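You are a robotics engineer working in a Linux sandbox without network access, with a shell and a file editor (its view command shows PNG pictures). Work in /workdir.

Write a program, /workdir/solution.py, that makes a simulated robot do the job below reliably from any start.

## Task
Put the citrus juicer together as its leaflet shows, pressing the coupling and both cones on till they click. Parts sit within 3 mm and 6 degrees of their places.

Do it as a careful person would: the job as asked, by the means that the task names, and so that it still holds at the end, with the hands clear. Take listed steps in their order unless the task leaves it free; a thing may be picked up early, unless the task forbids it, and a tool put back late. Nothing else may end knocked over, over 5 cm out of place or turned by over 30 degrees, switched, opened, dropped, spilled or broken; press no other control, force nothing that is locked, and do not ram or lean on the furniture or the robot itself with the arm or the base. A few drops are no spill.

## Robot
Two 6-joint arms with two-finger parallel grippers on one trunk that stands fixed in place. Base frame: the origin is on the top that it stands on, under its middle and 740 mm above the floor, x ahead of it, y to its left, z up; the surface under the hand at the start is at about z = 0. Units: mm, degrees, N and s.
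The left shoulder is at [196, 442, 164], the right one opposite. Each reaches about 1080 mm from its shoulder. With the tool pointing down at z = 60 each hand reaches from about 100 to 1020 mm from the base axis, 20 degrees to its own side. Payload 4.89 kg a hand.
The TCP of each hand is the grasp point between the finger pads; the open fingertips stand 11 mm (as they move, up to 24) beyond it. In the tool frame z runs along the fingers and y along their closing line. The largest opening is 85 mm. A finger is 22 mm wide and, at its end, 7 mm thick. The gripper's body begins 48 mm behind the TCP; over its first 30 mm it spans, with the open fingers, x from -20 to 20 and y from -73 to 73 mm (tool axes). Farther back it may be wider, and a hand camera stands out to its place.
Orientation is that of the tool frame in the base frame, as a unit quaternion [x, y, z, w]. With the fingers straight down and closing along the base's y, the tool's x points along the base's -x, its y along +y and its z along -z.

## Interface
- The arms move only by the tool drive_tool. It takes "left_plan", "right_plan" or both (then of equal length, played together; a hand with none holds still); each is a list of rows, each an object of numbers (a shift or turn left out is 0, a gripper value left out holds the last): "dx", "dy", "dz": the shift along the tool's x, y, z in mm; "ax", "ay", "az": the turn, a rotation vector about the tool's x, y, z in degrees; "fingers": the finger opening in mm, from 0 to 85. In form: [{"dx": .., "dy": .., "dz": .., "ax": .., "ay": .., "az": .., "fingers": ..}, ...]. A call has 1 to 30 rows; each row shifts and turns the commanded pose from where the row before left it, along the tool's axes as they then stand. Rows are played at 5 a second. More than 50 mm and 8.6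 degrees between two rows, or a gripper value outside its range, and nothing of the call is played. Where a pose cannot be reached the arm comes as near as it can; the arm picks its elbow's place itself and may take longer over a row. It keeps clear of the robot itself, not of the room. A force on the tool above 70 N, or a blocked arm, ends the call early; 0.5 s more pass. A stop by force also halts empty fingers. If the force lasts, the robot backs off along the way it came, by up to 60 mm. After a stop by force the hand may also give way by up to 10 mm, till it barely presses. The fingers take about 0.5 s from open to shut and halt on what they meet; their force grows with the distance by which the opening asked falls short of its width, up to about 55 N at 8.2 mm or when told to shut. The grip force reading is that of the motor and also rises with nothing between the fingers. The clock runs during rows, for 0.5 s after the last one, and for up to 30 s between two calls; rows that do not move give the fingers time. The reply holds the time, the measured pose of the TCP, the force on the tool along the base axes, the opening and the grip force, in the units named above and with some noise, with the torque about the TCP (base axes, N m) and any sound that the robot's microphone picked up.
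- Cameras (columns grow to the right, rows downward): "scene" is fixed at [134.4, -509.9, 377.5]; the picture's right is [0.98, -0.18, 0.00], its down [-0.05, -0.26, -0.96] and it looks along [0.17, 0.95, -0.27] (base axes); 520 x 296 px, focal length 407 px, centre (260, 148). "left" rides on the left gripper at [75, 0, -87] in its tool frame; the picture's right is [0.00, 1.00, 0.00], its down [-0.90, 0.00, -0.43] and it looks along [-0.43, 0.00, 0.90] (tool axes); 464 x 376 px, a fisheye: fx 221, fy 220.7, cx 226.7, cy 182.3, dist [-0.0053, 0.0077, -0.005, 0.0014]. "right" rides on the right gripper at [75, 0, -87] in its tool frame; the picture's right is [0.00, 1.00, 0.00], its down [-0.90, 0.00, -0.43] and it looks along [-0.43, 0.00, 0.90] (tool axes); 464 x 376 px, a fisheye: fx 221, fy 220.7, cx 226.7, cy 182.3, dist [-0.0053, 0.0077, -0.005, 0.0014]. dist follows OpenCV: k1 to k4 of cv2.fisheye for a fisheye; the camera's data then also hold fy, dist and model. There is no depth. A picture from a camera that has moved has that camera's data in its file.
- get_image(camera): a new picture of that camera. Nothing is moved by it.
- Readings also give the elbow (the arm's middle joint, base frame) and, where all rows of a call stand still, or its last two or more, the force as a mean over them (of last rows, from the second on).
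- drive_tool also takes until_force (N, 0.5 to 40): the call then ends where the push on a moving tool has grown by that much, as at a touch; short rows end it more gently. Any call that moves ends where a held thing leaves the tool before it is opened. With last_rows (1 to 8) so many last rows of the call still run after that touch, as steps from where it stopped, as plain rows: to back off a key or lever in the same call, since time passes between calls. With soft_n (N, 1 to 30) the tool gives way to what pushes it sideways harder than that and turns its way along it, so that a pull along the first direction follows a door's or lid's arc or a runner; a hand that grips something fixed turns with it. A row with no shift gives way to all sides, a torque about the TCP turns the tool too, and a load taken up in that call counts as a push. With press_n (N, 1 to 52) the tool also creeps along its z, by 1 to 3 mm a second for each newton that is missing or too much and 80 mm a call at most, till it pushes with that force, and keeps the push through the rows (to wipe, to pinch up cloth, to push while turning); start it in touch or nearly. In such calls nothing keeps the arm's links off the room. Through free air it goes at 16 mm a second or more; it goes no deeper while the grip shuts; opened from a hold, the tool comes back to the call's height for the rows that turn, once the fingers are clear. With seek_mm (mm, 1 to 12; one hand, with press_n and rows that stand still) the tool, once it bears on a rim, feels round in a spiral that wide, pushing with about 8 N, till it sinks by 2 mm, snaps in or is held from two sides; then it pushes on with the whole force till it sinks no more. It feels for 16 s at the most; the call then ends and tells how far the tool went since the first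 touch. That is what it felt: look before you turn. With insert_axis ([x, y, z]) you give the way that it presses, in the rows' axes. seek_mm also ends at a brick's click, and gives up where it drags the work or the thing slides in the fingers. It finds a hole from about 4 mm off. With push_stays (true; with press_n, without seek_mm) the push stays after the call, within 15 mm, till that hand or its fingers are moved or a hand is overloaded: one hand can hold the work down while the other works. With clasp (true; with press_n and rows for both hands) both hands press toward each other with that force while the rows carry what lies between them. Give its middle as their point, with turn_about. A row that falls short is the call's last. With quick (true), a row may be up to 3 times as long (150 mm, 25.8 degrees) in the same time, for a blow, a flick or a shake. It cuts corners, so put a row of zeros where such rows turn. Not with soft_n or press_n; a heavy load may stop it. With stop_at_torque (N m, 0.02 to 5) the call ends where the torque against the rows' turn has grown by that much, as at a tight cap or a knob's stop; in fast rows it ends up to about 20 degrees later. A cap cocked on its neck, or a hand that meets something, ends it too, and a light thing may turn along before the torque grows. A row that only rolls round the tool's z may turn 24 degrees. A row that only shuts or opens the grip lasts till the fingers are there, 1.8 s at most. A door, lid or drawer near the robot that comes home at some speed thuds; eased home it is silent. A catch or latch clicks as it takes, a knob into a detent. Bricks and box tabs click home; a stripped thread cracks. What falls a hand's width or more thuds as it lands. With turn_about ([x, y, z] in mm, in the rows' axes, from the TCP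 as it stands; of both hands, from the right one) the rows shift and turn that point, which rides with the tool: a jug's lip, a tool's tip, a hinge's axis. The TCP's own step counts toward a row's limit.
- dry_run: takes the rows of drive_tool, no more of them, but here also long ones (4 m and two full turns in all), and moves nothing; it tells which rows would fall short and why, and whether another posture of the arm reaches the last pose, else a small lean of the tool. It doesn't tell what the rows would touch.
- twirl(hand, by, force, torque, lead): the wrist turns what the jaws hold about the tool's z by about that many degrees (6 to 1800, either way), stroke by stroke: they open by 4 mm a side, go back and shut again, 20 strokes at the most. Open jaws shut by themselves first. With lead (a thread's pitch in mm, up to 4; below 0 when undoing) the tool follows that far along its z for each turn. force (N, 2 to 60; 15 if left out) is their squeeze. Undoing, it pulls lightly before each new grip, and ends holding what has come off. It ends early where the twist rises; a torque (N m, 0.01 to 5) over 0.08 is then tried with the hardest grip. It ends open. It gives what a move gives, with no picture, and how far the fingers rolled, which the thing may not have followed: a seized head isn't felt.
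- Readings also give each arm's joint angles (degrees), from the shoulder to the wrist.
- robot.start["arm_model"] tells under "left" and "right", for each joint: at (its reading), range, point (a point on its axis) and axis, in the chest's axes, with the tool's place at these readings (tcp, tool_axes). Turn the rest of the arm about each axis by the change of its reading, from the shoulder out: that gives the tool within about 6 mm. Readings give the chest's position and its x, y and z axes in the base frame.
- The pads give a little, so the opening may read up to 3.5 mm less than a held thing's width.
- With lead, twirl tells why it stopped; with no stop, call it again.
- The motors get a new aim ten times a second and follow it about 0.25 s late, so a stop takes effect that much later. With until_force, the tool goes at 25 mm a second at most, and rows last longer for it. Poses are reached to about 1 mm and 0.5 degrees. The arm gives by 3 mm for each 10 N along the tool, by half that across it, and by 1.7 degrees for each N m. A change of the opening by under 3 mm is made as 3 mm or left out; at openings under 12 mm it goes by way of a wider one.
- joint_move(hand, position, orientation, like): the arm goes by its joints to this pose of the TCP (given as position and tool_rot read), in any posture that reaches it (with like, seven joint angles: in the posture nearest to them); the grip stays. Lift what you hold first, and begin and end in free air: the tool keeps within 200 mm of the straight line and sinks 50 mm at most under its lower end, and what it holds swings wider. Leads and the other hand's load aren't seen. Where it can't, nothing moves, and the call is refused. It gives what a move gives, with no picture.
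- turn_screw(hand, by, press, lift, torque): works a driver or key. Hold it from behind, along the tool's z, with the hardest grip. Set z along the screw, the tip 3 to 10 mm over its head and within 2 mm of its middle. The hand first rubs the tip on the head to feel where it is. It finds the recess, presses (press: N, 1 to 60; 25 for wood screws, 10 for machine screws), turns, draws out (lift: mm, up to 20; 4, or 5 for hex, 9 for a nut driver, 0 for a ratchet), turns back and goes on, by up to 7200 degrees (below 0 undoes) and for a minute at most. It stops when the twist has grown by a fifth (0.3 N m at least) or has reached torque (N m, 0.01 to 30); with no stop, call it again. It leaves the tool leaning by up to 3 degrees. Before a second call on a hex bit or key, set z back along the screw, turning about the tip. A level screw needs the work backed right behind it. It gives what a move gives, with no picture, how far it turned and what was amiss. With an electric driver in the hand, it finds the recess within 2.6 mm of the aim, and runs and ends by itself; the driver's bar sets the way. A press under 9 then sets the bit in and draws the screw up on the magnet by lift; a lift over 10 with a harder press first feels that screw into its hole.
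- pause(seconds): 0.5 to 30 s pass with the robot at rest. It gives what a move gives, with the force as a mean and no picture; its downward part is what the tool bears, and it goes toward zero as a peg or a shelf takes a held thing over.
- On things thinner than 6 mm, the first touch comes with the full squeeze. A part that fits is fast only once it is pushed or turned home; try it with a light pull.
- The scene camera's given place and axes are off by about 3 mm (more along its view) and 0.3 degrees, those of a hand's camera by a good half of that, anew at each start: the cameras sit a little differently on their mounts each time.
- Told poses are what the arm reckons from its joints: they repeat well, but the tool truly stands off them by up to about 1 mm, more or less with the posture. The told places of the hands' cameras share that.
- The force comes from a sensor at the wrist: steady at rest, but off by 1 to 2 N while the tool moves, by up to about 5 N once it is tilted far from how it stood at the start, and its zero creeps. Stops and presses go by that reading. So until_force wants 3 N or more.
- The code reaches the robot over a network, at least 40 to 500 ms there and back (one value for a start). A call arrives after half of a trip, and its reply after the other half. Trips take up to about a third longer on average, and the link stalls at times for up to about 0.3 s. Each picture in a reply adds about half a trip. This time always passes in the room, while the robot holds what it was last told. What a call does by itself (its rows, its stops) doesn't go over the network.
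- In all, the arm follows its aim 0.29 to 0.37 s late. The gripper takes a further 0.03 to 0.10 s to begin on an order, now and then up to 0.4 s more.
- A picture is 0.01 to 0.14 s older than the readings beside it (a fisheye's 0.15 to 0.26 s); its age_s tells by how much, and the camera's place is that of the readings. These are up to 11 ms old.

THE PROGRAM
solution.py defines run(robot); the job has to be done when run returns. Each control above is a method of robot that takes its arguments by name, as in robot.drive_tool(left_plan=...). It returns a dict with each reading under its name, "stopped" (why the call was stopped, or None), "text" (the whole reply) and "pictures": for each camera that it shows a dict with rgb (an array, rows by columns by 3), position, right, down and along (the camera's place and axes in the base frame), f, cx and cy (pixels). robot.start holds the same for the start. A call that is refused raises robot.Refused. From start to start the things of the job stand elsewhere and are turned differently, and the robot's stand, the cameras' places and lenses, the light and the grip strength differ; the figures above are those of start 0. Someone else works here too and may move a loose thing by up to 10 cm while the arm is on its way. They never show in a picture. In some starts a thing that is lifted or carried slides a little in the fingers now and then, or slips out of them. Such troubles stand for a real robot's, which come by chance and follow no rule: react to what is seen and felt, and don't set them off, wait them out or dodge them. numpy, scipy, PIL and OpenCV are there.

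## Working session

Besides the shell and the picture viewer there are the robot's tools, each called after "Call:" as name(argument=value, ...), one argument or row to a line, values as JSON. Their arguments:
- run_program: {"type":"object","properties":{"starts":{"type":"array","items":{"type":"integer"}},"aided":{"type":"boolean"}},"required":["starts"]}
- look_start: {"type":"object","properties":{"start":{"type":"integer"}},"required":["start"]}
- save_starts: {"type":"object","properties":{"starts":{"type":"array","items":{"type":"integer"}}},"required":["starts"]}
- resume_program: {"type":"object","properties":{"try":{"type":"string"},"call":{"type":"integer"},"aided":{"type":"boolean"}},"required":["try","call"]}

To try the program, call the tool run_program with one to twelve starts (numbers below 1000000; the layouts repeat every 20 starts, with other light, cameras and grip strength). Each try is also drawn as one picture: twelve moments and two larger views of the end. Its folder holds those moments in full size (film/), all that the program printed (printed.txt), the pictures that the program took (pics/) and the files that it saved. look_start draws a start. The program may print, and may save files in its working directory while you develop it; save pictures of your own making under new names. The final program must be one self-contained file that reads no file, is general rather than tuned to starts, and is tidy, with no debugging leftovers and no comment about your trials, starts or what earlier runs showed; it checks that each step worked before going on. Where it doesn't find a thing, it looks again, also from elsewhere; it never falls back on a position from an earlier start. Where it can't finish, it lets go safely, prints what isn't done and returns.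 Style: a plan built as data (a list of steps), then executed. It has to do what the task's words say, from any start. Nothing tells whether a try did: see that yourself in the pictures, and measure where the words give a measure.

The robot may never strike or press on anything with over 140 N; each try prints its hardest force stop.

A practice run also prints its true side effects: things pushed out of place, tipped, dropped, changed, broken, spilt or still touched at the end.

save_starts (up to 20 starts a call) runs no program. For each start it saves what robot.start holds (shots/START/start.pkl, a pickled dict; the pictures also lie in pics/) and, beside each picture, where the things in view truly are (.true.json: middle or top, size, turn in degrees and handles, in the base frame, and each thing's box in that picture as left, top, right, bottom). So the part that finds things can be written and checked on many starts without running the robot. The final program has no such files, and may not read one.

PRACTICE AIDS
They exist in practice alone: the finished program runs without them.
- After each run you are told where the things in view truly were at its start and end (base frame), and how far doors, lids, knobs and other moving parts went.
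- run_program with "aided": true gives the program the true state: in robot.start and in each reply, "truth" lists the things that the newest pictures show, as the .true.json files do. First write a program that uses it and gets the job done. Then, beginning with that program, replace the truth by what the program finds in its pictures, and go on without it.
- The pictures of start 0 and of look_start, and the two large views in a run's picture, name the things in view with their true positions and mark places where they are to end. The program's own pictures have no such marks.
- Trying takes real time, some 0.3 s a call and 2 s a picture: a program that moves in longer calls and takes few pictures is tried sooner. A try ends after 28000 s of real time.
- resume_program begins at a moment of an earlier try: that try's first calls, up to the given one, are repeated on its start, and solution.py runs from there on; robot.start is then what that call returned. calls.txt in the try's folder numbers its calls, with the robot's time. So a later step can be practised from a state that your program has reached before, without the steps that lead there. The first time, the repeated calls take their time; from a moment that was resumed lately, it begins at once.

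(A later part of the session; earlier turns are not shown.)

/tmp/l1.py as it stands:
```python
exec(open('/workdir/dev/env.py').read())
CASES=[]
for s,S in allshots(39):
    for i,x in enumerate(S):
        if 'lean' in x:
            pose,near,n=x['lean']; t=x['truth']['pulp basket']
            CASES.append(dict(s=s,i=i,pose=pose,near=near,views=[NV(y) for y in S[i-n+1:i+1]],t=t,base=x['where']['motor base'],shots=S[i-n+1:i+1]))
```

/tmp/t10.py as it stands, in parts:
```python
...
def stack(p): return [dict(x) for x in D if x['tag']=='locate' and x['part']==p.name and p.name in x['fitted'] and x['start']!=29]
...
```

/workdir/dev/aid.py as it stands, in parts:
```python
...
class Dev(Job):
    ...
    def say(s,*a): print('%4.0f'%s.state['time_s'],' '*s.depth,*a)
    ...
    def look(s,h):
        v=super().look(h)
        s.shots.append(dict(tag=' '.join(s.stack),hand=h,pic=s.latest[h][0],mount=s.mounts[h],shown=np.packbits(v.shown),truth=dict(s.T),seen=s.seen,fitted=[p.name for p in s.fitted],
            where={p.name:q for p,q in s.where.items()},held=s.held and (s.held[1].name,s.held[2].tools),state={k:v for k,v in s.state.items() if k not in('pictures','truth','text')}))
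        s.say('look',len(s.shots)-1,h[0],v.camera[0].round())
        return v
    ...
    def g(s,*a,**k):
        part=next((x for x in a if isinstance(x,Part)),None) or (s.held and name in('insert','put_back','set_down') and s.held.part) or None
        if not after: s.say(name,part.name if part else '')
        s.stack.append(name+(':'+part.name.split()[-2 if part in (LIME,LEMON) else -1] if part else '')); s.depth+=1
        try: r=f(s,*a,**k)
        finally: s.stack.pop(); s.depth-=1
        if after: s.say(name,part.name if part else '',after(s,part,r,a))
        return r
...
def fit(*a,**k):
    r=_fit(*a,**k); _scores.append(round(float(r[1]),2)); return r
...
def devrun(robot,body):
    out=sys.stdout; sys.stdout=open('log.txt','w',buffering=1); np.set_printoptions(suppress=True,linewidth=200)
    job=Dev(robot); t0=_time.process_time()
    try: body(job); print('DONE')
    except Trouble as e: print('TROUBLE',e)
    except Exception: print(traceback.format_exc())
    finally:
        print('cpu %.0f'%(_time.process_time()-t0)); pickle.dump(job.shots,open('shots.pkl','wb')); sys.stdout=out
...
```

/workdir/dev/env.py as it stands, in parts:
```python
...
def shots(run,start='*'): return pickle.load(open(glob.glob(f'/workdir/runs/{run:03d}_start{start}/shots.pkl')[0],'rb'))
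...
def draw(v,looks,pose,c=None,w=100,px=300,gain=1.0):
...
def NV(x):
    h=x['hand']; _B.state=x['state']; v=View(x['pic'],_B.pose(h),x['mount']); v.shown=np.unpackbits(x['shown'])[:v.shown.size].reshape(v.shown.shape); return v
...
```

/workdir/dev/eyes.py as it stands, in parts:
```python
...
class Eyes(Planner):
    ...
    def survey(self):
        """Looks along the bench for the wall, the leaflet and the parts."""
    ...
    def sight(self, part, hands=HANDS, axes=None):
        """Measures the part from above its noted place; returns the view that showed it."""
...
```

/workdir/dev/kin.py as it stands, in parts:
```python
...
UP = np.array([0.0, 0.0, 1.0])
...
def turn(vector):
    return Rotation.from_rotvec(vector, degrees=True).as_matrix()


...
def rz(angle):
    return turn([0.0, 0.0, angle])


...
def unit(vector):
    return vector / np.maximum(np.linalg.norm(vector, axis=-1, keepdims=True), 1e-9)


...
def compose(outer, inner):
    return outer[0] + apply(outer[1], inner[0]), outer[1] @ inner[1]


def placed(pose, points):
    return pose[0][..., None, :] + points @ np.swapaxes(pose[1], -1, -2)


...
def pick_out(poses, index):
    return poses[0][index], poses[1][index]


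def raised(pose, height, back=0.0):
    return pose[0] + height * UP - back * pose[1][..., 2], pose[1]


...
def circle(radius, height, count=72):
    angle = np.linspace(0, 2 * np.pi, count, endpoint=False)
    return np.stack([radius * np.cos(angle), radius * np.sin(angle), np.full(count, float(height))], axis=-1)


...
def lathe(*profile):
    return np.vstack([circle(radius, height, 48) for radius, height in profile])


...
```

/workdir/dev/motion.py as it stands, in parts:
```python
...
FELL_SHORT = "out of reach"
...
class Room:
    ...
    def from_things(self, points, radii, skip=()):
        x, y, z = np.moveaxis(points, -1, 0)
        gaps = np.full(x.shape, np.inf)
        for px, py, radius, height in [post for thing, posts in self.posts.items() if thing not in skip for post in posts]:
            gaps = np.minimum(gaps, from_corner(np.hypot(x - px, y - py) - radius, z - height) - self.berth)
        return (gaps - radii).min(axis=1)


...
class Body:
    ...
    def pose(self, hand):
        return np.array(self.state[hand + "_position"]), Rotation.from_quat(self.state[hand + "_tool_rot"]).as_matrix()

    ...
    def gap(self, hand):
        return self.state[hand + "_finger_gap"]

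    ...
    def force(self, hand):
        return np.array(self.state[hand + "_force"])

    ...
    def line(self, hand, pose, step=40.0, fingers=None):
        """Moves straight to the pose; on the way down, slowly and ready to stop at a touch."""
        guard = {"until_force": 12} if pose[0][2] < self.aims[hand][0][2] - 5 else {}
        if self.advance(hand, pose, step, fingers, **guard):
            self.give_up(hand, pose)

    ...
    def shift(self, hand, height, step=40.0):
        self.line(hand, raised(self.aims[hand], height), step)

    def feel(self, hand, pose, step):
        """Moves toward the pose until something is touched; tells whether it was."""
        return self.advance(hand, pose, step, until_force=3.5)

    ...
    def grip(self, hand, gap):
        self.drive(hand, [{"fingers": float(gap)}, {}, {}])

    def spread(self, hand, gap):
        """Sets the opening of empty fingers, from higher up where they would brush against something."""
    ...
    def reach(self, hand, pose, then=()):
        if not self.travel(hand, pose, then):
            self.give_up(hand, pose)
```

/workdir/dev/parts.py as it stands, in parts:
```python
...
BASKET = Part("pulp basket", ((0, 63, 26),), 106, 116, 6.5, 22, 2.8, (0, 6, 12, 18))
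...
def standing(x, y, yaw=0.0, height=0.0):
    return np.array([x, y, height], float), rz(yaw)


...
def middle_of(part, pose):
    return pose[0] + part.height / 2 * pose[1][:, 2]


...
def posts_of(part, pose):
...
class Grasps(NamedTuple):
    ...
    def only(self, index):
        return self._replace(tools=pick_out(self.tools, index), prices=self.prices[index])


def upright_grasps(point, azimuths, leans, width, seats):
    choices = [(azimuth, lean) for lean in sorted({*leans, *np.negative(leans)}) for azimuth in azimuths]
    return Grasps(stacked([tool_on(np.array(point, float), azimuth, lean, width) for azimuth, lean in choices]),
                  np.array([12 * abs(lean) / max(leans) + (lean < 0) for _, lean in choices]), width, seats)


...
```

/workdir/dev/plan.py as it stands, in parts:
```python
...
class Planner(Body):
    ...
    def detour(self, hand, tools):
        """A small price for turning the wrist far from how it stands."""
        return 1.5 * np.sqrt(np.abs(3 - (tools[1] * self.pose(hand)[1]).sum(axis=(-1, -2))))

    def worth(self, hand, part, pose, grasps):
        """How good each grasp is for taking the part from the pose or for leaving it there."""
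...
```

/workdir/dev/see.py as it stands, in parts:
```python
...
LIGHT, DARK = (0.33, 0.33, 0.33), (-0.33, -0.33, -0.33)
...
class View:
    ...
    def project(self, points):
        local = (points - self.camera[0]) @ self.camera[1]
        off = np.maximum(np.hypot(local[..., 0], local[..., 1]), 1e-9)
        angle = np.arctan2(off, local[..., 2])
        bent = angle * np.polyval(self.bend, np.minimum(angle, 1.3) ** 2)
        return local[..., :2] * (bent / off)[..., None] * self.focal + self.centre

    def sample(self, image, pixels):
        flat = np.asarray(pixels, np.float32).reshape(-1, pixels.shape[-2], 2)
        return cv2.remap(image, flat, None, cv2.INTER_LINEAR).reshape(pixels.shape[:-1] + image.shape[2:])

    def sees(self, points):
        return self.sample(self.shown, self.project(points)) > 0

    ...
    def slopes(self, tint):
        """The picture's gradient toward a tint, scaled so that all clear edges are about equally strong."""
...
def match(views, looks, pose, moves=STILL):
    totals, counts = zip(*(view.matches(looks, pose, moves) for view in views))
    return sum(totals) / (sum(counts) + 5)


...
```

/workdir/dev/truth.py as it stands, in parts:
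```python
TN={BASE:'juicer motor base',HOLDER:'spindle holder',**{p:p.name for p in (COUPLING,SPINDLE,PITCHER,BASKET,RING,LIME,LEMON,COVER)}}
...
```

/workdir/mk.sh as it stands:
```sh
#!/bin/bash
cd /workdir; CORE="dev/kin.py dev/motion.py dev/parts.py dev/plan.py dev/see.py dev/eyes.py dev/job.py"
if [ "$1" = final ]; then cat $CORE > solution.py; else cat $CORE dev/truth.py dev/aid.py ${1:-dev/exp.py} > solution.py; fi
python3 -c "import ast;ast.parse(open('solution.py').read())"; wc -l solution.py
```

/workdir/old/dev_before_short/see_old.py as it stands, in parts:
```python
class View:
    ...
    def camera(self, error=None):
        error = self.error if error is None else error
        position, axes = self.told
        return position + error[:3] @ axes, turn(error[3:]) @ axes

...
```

```bash
cd /workdir && cat > dev/exp_tmp.py <<'E'
def body(job):
    job.survey(); part=BASKET
    hand='right'
    for depth,r,lean in ((20,60,0),(17,58,0),(15,57,0),(13,56,0),(10,55,0),(6,54,0),(13,56,16),(10,55,16)):
        job.sight(part,[hand]); pose=standing(*job.where[part][0][:2])
        G=[upright_grasps(rz(y)@[r,0,depth],(y-90,y+90),(lean,) if lean else (1e-6,),14,True) for y in range(0,360,30)]
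        W=[job.worth(hand,part,pose,g)-job.detour(hand,compose(pose,g.tools)) for g in G]; i=int(np.argmax([w.max() for w in W])); g=G[i].only(int(W[i].argmax()))
        tool=compose(pose,g.tools); job.spread(hand,g.opening); job.reach(hand,raised(tool,45)); job.look(hand); t0=job.T[TN[part]]
        job.line(hand,raised(tool,30)); touched=job.feel(hand,tool,3); z=job.pose(hand)[0][2]-tool[0][2]
        job.grip(hand,0); gap=job.gap(hand); f=job.force(hand); job.shift(hand,50,10); job.look(hand); t=job.T[TN[part]]
        out=tool[1][:,1]*np.sign(tool[1][:,1]@(tool[0]-pose[0]))
        c=np.array(t['centre'])-job.pose(hand)[0]+(tool[0]-pose[0])-[0,0,13]
        job.say('PINCH',depth,r,lean,'touched',touched,'short %.1f'%z,'gap',gap,job.gap(hand),'force',f,'tilt',t['tilt'],'centre off: radial %.1f side %.1f up %.1f'%(c@out,c@np.cross(UP,out),c[2]),'vision',(pose[0]-t0['centre'])[:2].round(1))
        job.feel(hand,raised(tool,-2),3); job.grip(hand,g.opening); job.shift(hand,50)
def run(robot): devrun(robot,body)
E
./mk.sh dev/exp_tmp.py
```

```text
1950 solution.py
```

Call:
run_program(
  starts=[340],
  aided=true,
)

```text
start 340: the program ran to its end; ended at 216 s after 165 calls; force stops 0; side effects: none; picture: runs/043_start340/film.png
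truly, at the start (base frame, mm): juicer motor base middle [350.0, 291.0, 37.0], turned 0.0 degrees; drive spindle middle [209.0, 456.0, 31.0], turned -65.0 degrees; juice pitcher middle [445.0, 516.0, 30.0], turned 0.0 degrees; pulp basket middle [421.0, 121.0, 13.0], turned -41.0 degrees; pulp control ring middle [188.0, 322.0, 12.0], turned 35.0 degrees; dust cover middle [333.0, 731.0, 32.0], turned -39.0 degrees; drive coupling middle [384.0, 397.0, 11.0], turned -76.0 degrees; lime cone middle [289.0, 69.0, 17.0], turned -173.0 degrees; lemon cone middle [286.0, 534.0, 23.0], turned -175.0 degrees; brass thumb nut middle [326.0, -175.0, 8.0], turned -90.0 degrees; spindle holder middle [209.0, 456.0, 9.0], turned -65.0 degrees; brass thumb nut middle [271.0, -175.0, 8.0], turned -90.0 degrees; stand post middle [276.0, -247.0, 51.0], turned -90.0 degrees
truly, at the end (base frame, mm): juicer motor base middle [350.0, 291.0, 37.0], turned 0.0 degrees; drive spindle middle [209.0, 456.0, 31.0], turned -65.0 degrees; juice pitcher middle [445.0, 516.0, 30.0], turned 0.0 degrees; pulp basket middle [429.0, 130.0, 13.0], turned -36.0 degrees; pulp control ring middle [188.0, 322.0, 12.0], turned 35.0 degrees; dust cover middle [333.0, 731.0, 32.0], turned -39.0 degrees; drive coupling middle [384.0, 397.0, 11.0], turned -76.0 degrees; lime cone middle [289.0, 69.0, 17.0], turned -173.0 degrees; lemon cone middle [286.0, 534.0, 23.0], turned -175.0 degrees; brass thumb nut middle [326.0, -175.0, 8.0], turned -90.0 degrees; citrus juicer leaflet middle [643.0, 362.0, 133.0], turned -90.0 degrees; brass thumb nut middle [271.0, -175.0, 8.0], turned -90.0 degrees; spindle holder middle [209.0, 456.0, 9.0], turned -65.0 degrees; stand post middle [276.0, -247.0, 51.0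], turned -90.0 degrees; glass vase middle [441.0, -305.0, 50.0], turned -90.0 degrees; glass vase middle [361.0, -305.0, 50.0], turned -90.0 degrees
```

```bash
cd /workdir && grep -E "PINCH|Error|TROUBLE|DONE|File" runs/043_start340/log.txt | sed -E 's/ +/ /g'
```

```text
 53 PINCH 20 60 0 touched False short -0.3 gap 4.0 3.6 force [-0.4 0.3 1.9] tilt 6 centre off: radial 0.4 side -0.1 up -6.0 vision [ 0.3 -0.3]
 77 PINCH 17 58 0 touched False short -0.5 gap 11.5 3.6 force [0.4 0.1 3.2] tilt 8 centre off: radial -0.6 side -0.8 up -10.3 vision [-0.1 -0.1]
 100 PINCH 15 57 0 touched False short -0.1 gap 11.5 11.2 force [0.2 0. 3.4] tilt 6 centre off: radial 1.2 side -0.2 up -7.2 vision [0.2 0.1]
 123 PINCH 13 56 0 touched False short -0.0 gap 11.5 10.8 force [-1.7 0.2 3.7] tilt 15 centre off: radial 3.2 side -0.3 up -15.8 vision [ 0.4 -0.1]
 145 PINCH 10 55 0 touched False short 0.5 gap 13.0 11.2 force [ 0.3 -0.4 4.7] tilt 26 centre off: radial 6.1 side 1.0 up -24.3 vision [-0.3 0. ]
 165 PINCH 6 54 0 touched False short 0.3 gap 14.0 10.8 force [ 0.4 -0.9 6.1] tilt 24 centre off: radial 4.6 side 0.5 up -24.2 vision [-0. 0.2]
 185 PINCH 13 56 16 touched False short -0.6 gap 10.8 10.1 force [ 0.5 -0.1 3.1] tilt 11 centre off: radial 1.4 side -1.0 up -11.5 vision [-0.3 -0.1]
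 210 PINCH 10 55 16 touched False short -0.1 gap 11.9 10.4 force [ 0.5 -0.1 3.8] tilt 16 centre off: radial 1.8 side 0.3 up -16.9 vision [-0.6 -1. ]
DONE
```

```bash
cd /workdir && cat > /tmp/l2.py <<'E'
exec(open('/tmp/l1.py').read())
for run,s in ((33,242),(38,303)):
    S=shots(run,s); k=[i for i,x in enumerate(S) if 'retrieve:basket' in x['tag']]
    print(run,s,[(i,S[i]['tag'].split()[-1][:12]) for i in k[:6]])
    t=[S[i]['truth']['pulp basket'] for i in k if 'pulp basket' in S[i]['seen']][0]
    CASES.append(dict(s=s,i=k[0],views=[NV(S[i]) for i in k[:4]],t=t,near=S[k[0]]['where']['pulp basket'][0],base=S[k[0]]['where']['motor base'],shots=[S[i] for i in k[:4]]))
HARD=[c for c in CASES if c['t']['tilt']>5]
E
cat > /tmp/a.py <<'E'
exec(open('/tmp/l2.py').read())
rows=[]
for c in HARD:
    print(c['s'],c['i'],c['t']['centre'],c['t']['tilt'],c['t']['yaw'],len(c['views']),c['near'].round())
    if c['t']['tilt']<170 or len(rows)<2:
        ims=[draw(v,[],(np.array(c['t']['centre'],float),np.eye(3)),w=230,px=230) for v in c['views'][:3]]
        rows.append(np.hstack(ims+[np.zeros_like(ims[0])]*(3-len(ims))))
rows+= [np.zeros_like(rows[0])]*(len(rows)%2)
cv2.imwrite('v/a.png',np.vstack([np.hstack(rows[i:i+2]) for i in range(0,len(rows),2)]))
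E
python3 /tmp/a.py
```

```text
33 242 [(30, 'inspect'), (31, 'inspect'), (32, 'inspect'), (33, 'inspect'), (34, 'inspect'), (35, 'inspect')]
38 303 [(32, 'inspect'), (33, 'inspect'), (34, 'inspect'), (35, 'inspect'), (36, 'inspect'), (37, 'inspect')]
321 32 [349.0, 299.0, 13.0] 180 28.0 3 [382. 209. 170.]
322 37 [439.0, 280.0, 13.0] 180 102.0 3 [341. 127. 191.]
324 27 [453.0, 216.0, 61.0] 86 -138.0 3 [463. 233. 193.]
324 32 [456.0, 216.0, 61.0] 86 -149.0 3 [446. 226.  61.]
324 36 [456.0, 216.0, 61.0] 86 -149.0 3 [451. 221.  51.]
324 47 [372.0, 205.0, 61.0] 83 -152.0 3 [350. 232. 194.]
324 74 [379.0, 481.0, 13.0] 180 -122.0 3 [397. 344. 188.]
326 44 [298.0, 155.0, 61.0] 85 -60.0 3 [349. 148. 188.]
328 42 [485.0, -157.0, 21.0] 173 -84.0 3 [438. -36. 199.]
330 36 [324.0, 148.0, 60.0] 80 78.0 3 [314. 155. 156.]
330 42 [305.0, 157.0, 43.0] 43 105.0 3 [336. 143.  58.]
330 52 [476.0, 308.0, 13.0] 180 94.0 3 [477. 171. 205.]
242 30 [493.0, 65.0, 42.0] 41 -74.0 4 [504.  48. 193.]
303 32 [222.0, 447.0, 68.0] 57 17.0 4 [217. 426. 153.]
```

View /workdir/v/a.png

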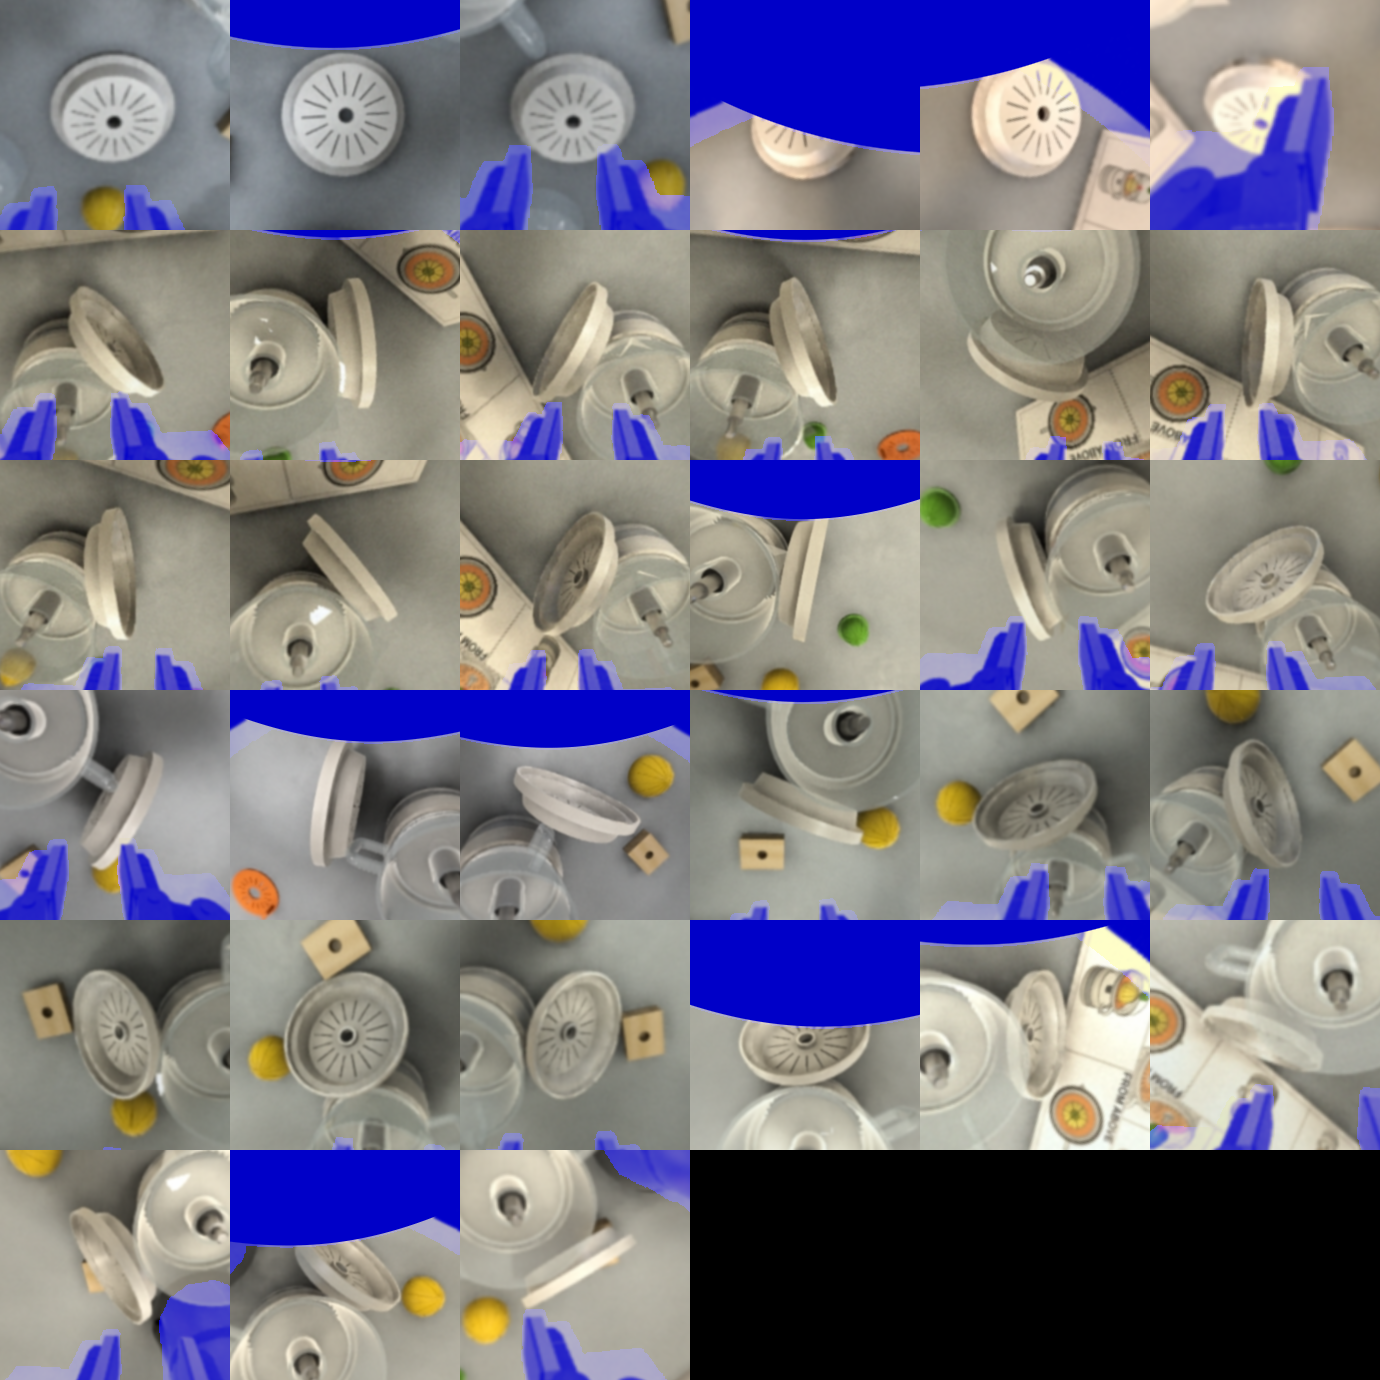

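```bash
cd /workdir && cat > /tmp/det.py <<'E'
BASKET_EDGES = np.stack([circle(62, 25.5, 24), circle(62.6, 16, 24), circle(50, 0, 24)])
def edges(view, blur):
    key=('edges',blur)
    if key not in view.fields:
        x, y = np.moveaxis(view.slopes(LIGHT), -1, 0)
        field = cv2.GaussianBlur(np.dstack([x * x - y * y, 2 * x * y]) * view.shown[..., None], (0, 0), blur)
        view.fields[key] = field*blur
    return view.fields[key]
def along_edges(view, curves, blur):
    pixels = view.project(curves)
    x, y = np.moveaxis(unit(np.roll(pixels, -1, axis=-2) - np.roll(pixels, 1, axis=-2)), -1, 0)
    field = view.sample(edges(view, blur), pixels)
    return (field[..., 0] * (y * y - x * x) - field[..., 1] * 2 * x * y).mean(axis=-1)
def poses_of(q):
    x,y,lift,tx,ty=q.T
    axes=turn(np.column_stack([tx,ty,0*tx])); c=axes[:,2,2]; s=np.sqrt(1-np.minimum(c*c,1))
    low=np.min([ (z-13)*c-r*s for r,z in ((50,0),(62.6,16),(62.6,26))],axis=0)
    return np.column_stack([x,y,np.abs(lift)-low])-13*axes[...,2],axes
def score(views,q,blur,which):
    out=[]
    for part in np.array_split(q,len(q)//8000+1):
        P=poses_of(part); P=(P[0].astype(np.float32),P[1].astype(np.float32))
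        out.append(sum(along_edges(v,placed(P,BASKET_EDGES[k].astype(np.float32)),blur) for v in views for k in which))
    return np.concatenate(out)/len(views)/len(which)
def detect(views,near,rng,N=200000,R=150):
    q=np.column_stack([near[:2]+rng.uniform(-R,R,(N,2)),np.maximum(rng.uniform(-25,25,N),0),np.zeros((N,2))])
    tilt=np.degrees(np.arccos(rng.uniform(-0.05,1,N))); tilt[:N//20]=0; tilt[N//20:N//7]=180-tilt[N//20:N//7]/4; az=rng.uniform(0,2*np.pi,N)
    q[:,3],q[:,4]=tilt*np.cos(az),tilt*np.sin(az)
    q=q[np.argsort(-score(views,q,4,(0,1)))[:400]]
    for size,keep in ((5,200),(4,100),(3,60),(2,40),(1.5,20),(1,10),(0.6,10)):
        t=q[:,None]+rng.normal(0,size,(len(q),60,5))*(np.arange(60)>0)[:,None]
        s=score(views,t.reshape(-1,5),max(size*0.7,1),(0,1,2)).reshape(len(q),60)
        o=np.argsort(-s.max(axis=1))[:keep]; q=t[np.arange(len(q)),s.argmax(axis=1)][o]; best=s.max(axis=1)[o]
    return poses_of(q),best
E
cat > /tmp/a.py <<'E'
exec(open('/tmp/l2.py').read()); exec(open('/tmp/det.py').read())
rng=np.random.default_rng(0)
for c in HARD+[c for c in CASES if c['t']['tilt']<5][:3]:
    t0=time.time(); near=c['near'] if math.dist(c['near'][:2],c['t']['centre'][:2])<130 else np.array(c['t']['centre'])+[50,60,0]
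    P,s=detect(c['views'],near,rng); m=P[0]+13*P[1][...,2]; tl=np.degrees(np.arccos(P[1][:,2,2])); e=np.linalg.norm(m-c['t']['centre'],axis=1)
    print(c['s'],c['i'],'tilt',c['t']['tilt'],'->',tl[0].round(),'err',(m[0]-c['t']['centre']).round(),'s',s[[0,1,4,9]].round(2),'errs',e.round()[:6],'%.0fs'%(time.time()-t0))
E
python3 /tmp/a.py
```

```text
33 242 [(30, 'inspect'), (31, 'inspect'), (32, 'inspect'), (33, 'inspect'), (34, 'inspect'), (35, 'inspect')]
38 303 [(32, 'inspect'), (33, 'inspect'), (34, 'inspect'), (35, 'inspect'), (36, 'inspect'), (37, 'inspect')]
321 32 tilt 180 -> 179.0 err [1. 1. 1.] s [0.31 0.31 0.31 0.31] errs [1. 1. 2. 2. 1. 1.] 4s
322 37 tilt 180 -> 44.0 err [ 58. -79.  33.] s [0.14 0.14 0.14 0.14] errs [104. 104. 103. 103. 104. 104.] 4s
324 27 tilt 86 -> 86.0 err [ 2. -1.  1.] s [0.19 0.16 0.16 0.15] errs [ 2. 75. 75. 76. 76. 77.] 4s
324 32 tilt 86 -> 86.0 err [ 1. -1.  1.] s [0.17 0.17 0.13 0.13] errs [ 2.  2.  3. 67. 66. 66.] 5s
324 36 tilt 86 -> 157.0 err [-48.  50. -13.] s [0.14 0.14 0.14 0.14] errs [71. 70. 71. 71. 71. 71.] 4s
324 47 tilt 83 -> 82.0 err [ 1. -0.  1.] s [0.21 0.2  0.19 0.19] errs [1. 1. 4. 4. 4. 4.] 4s
324 74 tilt 180 -> 180.0 err [-0. -0.  0.] s [0.3 0.3 0.3 0.3] errs [1. 1. 0. 1. 0. 0.] 4s
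326 44 tilt 85 -> 176.0 err [110.  24. -14.] s [0.19 0.19 0.19 0.19] errs [114. 113. 113. 112. 113. 113.] 4s
328 42 tilt 173 -> 173.0 err [ 1. -1. -1.] s [0.29 0.29 0.28 0.28] errs [1. 1. 0. 1. 1. 1.] 4s
330 36 tilt 80 -> 78.0 err [1. 1. 1.] s [0.18 0.18 0.18 0.17] errs [1. 1. 2. 1. 2. 1.] 4s
330 42 tilt 43 -> 42.0 err [0. 1. 0.] s [0.27 0.27 0.27 0.27] errs [1. 1. 1. 1. 1. 1.] 5s
330 52 tilt 180 -> 180.0 err [ 1. -0.  0.] s [0.28 0.28 0.28 0.28] errs [1. 1. 1. 1. 1. 1.] 5s
242 30 tilt 41 -> 173.0 err [-104.  -18.    9.] s [0.2 0.2 0.2 0.2] errs [106. 106. 106. 106. 102. 103.] 7s
303 32 tilt 57 -> 175.0 err [ -2. -93. -18.] s [0.23 0.23 0.23 0.23] errs [95. 95. 95. 95. 95. 95.] 7s
321 27 tilt 0 -> 177.0 err [ 2. -1. 18.] s [0.27 0.27 0.27 0.26] errs [18. 18. 18. 17. 16. 18.] 4s
324 42 tilt 0 -> 175.0 err [-0.  1. 18.] s [0.29 0.29 0.29 0.29] errs [19. 18. 19. 18. 18. 19.] 4s
324 54 tilt 0 -> 176.0 err [ 1.  2. 19.] s [0.29 0.29 0.28 0.28] errs [19. 17. 18. 18. 17. 17.] 4s
```

```bash
cd /workdir && cat >> /tmp/det.py <<'E'
EDGES=((62.6,25.7,1,1),(62.6,16,-1,1),(50,0,-1,1),(59.5,25.5,1,0),(52.5,18,1,0))
def edge_match(views,P,blur,edges_):
    total=count=0
    for (radius,height,face,outer),view in itertools.product(edges_,views):
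        pts=placed(P,circle(radius,height,24)); ray=view.camera[0]-pts
        vis=(face*(ray*P[1][:,None,:,2]).sum(-1)>0)|outer&((ray*(pts-pts.mean(axis=1,keepdims=True))).sum(-1)>0)
        pixels=view.project(pts)
        x,y=np.moveaxis(unit(np.roll(pixels,-1,axis=-2)-np.roll(pixels,1,axis=-2)),-1,0)
        field=view.sample(edges(view,blur),pixels)
        total=total+(vis*(field[...,0]*(y*y-x*x)-field[...,1]*2*x*y)).sum(-1); count=count+(vis*view.sample(view.shown,pixels)).sum(-1)
    return total/(count+12*len(edges_))
def score2(views,q,blur,E,room):
    out=[]
    for part in np.array_split(q,len(q)//8000+1):
        P=poses_of(part); m=P[0]+13*P[1][...,2]
        out.append(edge_match(views,P,blur,E)-0.001*np.abs(part[:,2])-(room.from_things(m[:,None],0,{BASKET})<-10))
    return np.concatenate(out)
def detect(views,near,rng,room,N=150000,R=150):
    q=np.column_stack([near[:2]+rng.uniform(-R,R,(N,2)),np.maximum(rng.uniform(-40,25,N),0),np.zeros((N,2))])
    tilt=np.degrees(np.arccos(rng.uniform(-0.05,1,N))); tilt[:N//20]=0; tilt[N//20:N//7]=180-tilt[N//20:N//7]/4; az=rng.uniform(0,2*np.pi,N)
    q[:,3],q[:,4]=tilt*np.cos(az),tilt*np.sin(az)
    q=q[np.argsort(-score2(views,q,4,EDGES[:2],room))[:400]]
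    for size,keep in ((5,200),(4,100),(3,60),(2,40),(1.5,20),(1,10),(0.6,10)):
        t=q[:,None]+rng.normal(0,size,(len(q),60,5))*(np.arange(60)>0)[:,None]
        s=score2(views,t.reshape(-1,5),max(size*0.7,1),EDGES,room).reshape(len(q),60)
        o=np.argsort(-s.max(axis=1))[:keep]; q=t[np.arange(len(q)),s.argmax(axis=1)][o]; best=s.max(axis=1)[o]
    return poses_of(q),best
def room_of(c):
    r=Room()
    for n,p in c['shots'][-1]['where'].items(): r.posts[PARTS[n]]=posts_of(PARTS[n],p)
    return r
E
cat > /tmp/a.py <<'E'
exec(open('/tmp/l2.py').read()); exec(open('/tmp/det.py').read())
rng=np.random.default_rng(0)
for c in HARD+[c for c in CASES if c['t']['tilt']<5][:5]:
    t0=time.time(); near=c['near'] if math.dist(c['near'][:2],c['t']['centre'][:2])<130 else np.array(c['t']['centre'])+[50,60,0]
    P,s=detect(c['views'],near,rng,room_of(c)); m=P[0]+13*P[1][...,2]; tl=np.degrees(np.arccos(P[1][:,2,2])); e=np.linalg.norm(m-c['t']['centre'],axis=1)
    away=c['t']['centre']+300*unit(np.append((c['base'][0]-c['t']['centre'])[:2],0))
    _,s0=detect(c['views'],away,rng,room_of(c),50000)
    print(c['s'],c['i'],'tilt',c['t']['tilt'],'->',tl[0].round(),'err',(m[0]-c['t']['centre']).round(),'s',s[[0,1,4,9]].round(2),'errs',e.round()[:6],'%.0fs'%(time.time()-t0),'null',s0[0].round(2))
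E
python3 /tmp/a.py | tail -n +3
```

```text
321 32 tilt 180 -> 180.0 err [0. 0. 0.] s [0.26 0.26 0.26 0.26] errs [1. 1. 1. 1. 1. 1.] 13s null 0.14
322 37 tilt 180 -> 44.0 err [ 46. -62.  32.] s [0.21 0.21 0.2  0.2 ] errs [84. 85. 85. 99. 86. 93.] 13s null 0.15
324 27 tilt 86 -> 85.0 err [ 2. -0.  1.] s [0.16 0.16 0.16 0.14] errs [2. 2. 3. 3. 2. 3.] 14s null 0.14
324 32 tilt 86 -> 85.0 err [ 1. -1.  1.] s [0.15 0.15 0.12 0.12] errs [  2.   2.   2. 103. 162. 173.] 14s null 0.12
324 36 tilt 86 -> 86.0 err [ 1. -0.  1.] s [0.16 0.16 0.15 0.15] errs [2. 2. 2. 2. 2. 2.] 13s null 0.13
324 47 tilt 83 -> 82.0 err [ 1. -1.  1.] s [0.19 0.19 0.19 0.18] errs [1. 1. 1. 1. 2. 1.] 12s null 0.19
324 74 tilt 180 -> 180.0 err [-0. -0.  0.] s [0.27 0.26 0.26 0.26] errs [0. 0. 0. 1. 0. 0.] 12s null 0.15
326 44 tilt 85 -> 85.0 err [-1.  0.  1.] s [0.15 0.15 0.14 0.13] errs [  1.   2. 202. 202. 200. 213.] 14s null 0.13
328 42 tilt 173 -> 173.0 err [ 1. -1.  0.] s [0.26 0.26 0.25 0.25] errs [1. 1. 1. 2. 1. 1.] 13s null 0.07
330 36 tilt 80 -> 78.0 err [0. 1. 1.] s [0.16 0.16 0.16 0.16] errs [1. 2. 2. 1. 1. 1.] 14s null 0.16
330 42 tilt 43 -> 41.0 err [-1.  1. -0.] s [0.21 0.21 0.21 0.21] errs [1. 1. 1. 1. 1. 2.] 13s null 0.14
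330 52 tilt 180 -> 180.0 err [1. 0. 0.] s [0.27 0.27 0.27 0.27] errs [1. 1. 1. 1. 1. 1.] 13s null 0.17
242 30 tilt 41 -> 41.0 err [-0. -0.  1.] s [0.2  0.2  0.2  0.19] errs [1. 1. 1. 1. 1. 1.] 16s null 0.18
303 32 tilt 57 -> 57.0 err [ 1.  1. -2.] s [0.2  0.2  0.2  0.13] errs [3. 3. 2. 3. 4. 3.] 16s null 0.13
321 27 tilt 0 -> 1.0 err [2. 0. 1.] s [0.2 0.2 0.2 0.2] errs [2. 2. 2. 2. 2. 2.] 13s null 0.11
324 42 tilt 0 -> 1.0 err [0. 1. 1.] s [0.22 0.22 0.21 0.21] errs [1. 0. 1. 1. 1. 1.] 13s null 0.13
324 54 tilt 0 -> 1.0 err [1. 0. 1.] s [0.21 0.21 0.21 0.21] errs [1. 1. 1. 2. 1. 1.] 13s null 0.13
324 59 tilt 0 -> 1.0 err [ 1. -1.  1.] s [0.22 0.22 0.22 0.21] errs [1. 1. 1. 1. 1. 1.] 13s null 0.13
324 64 tilt 0 -> 1.0 err [0. 1. 1.] s [0.24 0.24 0.24 0.24] errs [1. 1. 1. 1. 1. 1.] 13s null 0.18
```

```bash
cd /workdir && cat > /tmp/a.py <<'E'
exec(open('/tmp/l2.py').read()); exec(open('/tmp/det.py').read())
rng=np.random.default_rng(0)
def slotted(view,pose):
    pts=placed(pose,np.stack([circle(r,1.5,96) for r in (24,30,36)]))
    light=view.sample(view.rgb,view.project(pts)).mean(axis=-1).mean(axis=0)
    p=np.abs(np.fft.rfft(light))**2
    return p[15:18].sum()/(p[8:40].sum()+96**2*0.1)*(view.sees(pts).mean()>0.7)
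out=[]
for c in HARD+[c for c in CASES if c['t']['tilt']<5][:5]:
    ctr=np.array(c['t']['centre'],float)
    P,s=detect(c['views'],ctr,rng,room_of(c),15000,20); p=pick_out(P,0); out.append(p)
    away=c['t']['centre']+300*unit(np.append((c['base'][0]-c['t']['centre'])[:2],0))
    P0,s0=detect(c['views'],away,rng,room_of(c),30000)
    print(c['s'],c['i'],'tilt',c['t']['tilt'],'err',(middle_of(BASKET,p)-ctr).round(),[(round(float(unit(v.camera[0]-p[0])@p[1][:,2]),1),round(float(slotted(v,p)),2)) for v in c['views']],'null',max(round(float(slotted(v,pick_out(P0,0))),2) for v in c['views']))
pickle.dump(out,open('/tmp/tumb.pkl','wb'))
for c,p in zip(HARD,out):
    if c['t']['tilt']>170:
        V=c['views']; print(c['s'],[(r,round(float(fit(V,[(lathe((r,0)),LIGHT)],p,np.eye(2,6)*2)[1]),2)) for r in (48,49,50,51,52)],[(r,round(float(fit(V,[(lathe((r,0)),DARK)],p,np.eye(2,6)*2)[1]),2)) for r in (5.5,6.2,6.8,7.4)],round(float(match(V,[(lathe((62.6,16),(62.6,26)),None)],p)[0]),2))
E
python3 /tmp/a.py | tail -n +3
```

```text
321 32 tilt 180 err [1. 1. 0.] [(-0.8, 0.89), (-1.0, 0.81), (-0.9, 0.92)] null 0.03
322 37 tilt 180 err [1. 1. 0.] [(-0.8, 0.0), (-0.8, 0.83), (-0.6, 0.0)] null 0.06
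324 27 tilt 86 err [ 2. -0.  1.] [(0.4, 0.14), (-0.1, 0.17), (0.3, 0.06)] null 0.0
324 32 tilt 86 err [ 1. -1.  1.] [(0.3, 0.02), (-0.4, 0.04), (0.3, 0.04)] null 0.04
324 36 tilt 86 err [1. 0. 1.] [(0.3, 0.03), (0.0, 0.17), (0.4, 0.06)] null 0.0
324 47 tilt 83 err [-0. -0.  1.] [(0.1, 0.0), (-0.1, 0.13), (0.5, 0.7)] null 0.03
324 74 tilt 180 err [-0. -0.  0.] [(-0.8, 0.89), (-1.0, 0.74), (-0.7, 0.91)] null 0.07
326 44 tilt 85 err [-1. -1.  1.] [(-0.1, 0.13), (-0.1, 0.07), (0.3, 0.13)] null 0.09
328 42 tilt 173 err [ 1. -1. -1.] [(-0.8, 0.86), (-0.7, 0.67), (-0.9, 0.78)] null 0.04
330 36 tilt 80 err [0. 1. 1.] [(0.0, 0.04), (0.6, 0.67), (0.5, 0.71)] null 0.13
330 42 tilt 43 err [-1.  1. -0.] [(0.6, 0.8), (0.9, 0.86), (0.7, 0.78)] null 0.1
330 52 tilt 180 err [ 2. -0.  0.] [(-0.8, 0.9), (-1.0, 0.8), (-0.7, 0.85)] null 0.05
242 30 tilt 41 err [-0. -0.  1.] [(0.7, 0.69), (0.4, 0.6), (0.3, 0.2), (0.8, 0.78)] null 0.0
303 32 tilt 57 err [ 1.  1. -3.] [(0.3, 0.07), (0.4, 0.18), (0.0, 0.05), (0.5, 0.82)] null 0.0
321 27 tilt 0 err [ 1. -0.  1.] [(1.0, 0.84), (0.9, 0.82), (1.0, 0.86)] null 0.02
324 42 tilt 0 err [0. 1. 1.] [(0.9, 0.83), (0.9, 0.88), (1.0, 0.83)] null 0.02
324 54 tilt 0 err [1. 1. 0.] [(0.9, 0.87), (1.0, 0.85), (1.0, 0.82)] null 0.01
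324 59 tilt 0 err [ 1. -1.  0.] [(0.9, 0.83), (0.9, 0.86), (1.0, 0.84)] null 0.0
324 64 tilt 0 err [0. 1. 1.] [(1.0, 0.84), (0.9, 0.83), (0.9, 0.85)] null 0.03
321 [(48, 0.5), (49, 0.65), (50, 0.64), (51, 0.49), (52, 0.38)] [(5.5, 0.65), (6.2, 0.7), (6.8, 0.7), (7.4, 0.65)] 0.48
322 [(48, 0.26), (49, 0.32), (50, 0.37), (51, 0.42), (52, 0.45)] [(5.5, 0.48), (6.2, 0.57), (6.8, 0.6), (7.4, 0.58)] 0.55
324 [(48, 0.59), (49, 0.72), (50, 0.68), (51, 0.53), (52, 0.47)] [(5.5, 0.66), (6.2, 0.74), (6.8, 0.74), (7.4, 0.68)] 0.43
328 [(48, 0.49), (49, 0.6), (50, 0.6), (51, 0.51), (52, 0.44)] [(5.5, 0.68), (6.2, 0.73), (6.8, 0.73), (7.4, 0.66)] 0.62
330 [(48, 0.55), (49, 0.67), (50, 0.65), (51, 0.53), (52, 0.43)] [(5.5, 0.75), (6.2, 0.75), (6.8, 0.71), (7.4, 0.62)] 0.53
```

```bash
cd /workdir && grep -c "FELL_SHORT" dev/motion.py && grep -c -E "slotted|BASKET_EDGES" dev/see.py dev/eyes.py; cat dev/ed.py; ls runs | tail -3
```

```text
5
dev/see.py:0
dev/eyes.py:0
def sub(f,a,b,n=1):
    f='/workdir/dev/'+f; s=open(f).read(); assert s.count(a)==n,(f,a,s.count(a)); open(f,'w').write(s.replace(a,b))
041_start359
042_start359
043_start340
```

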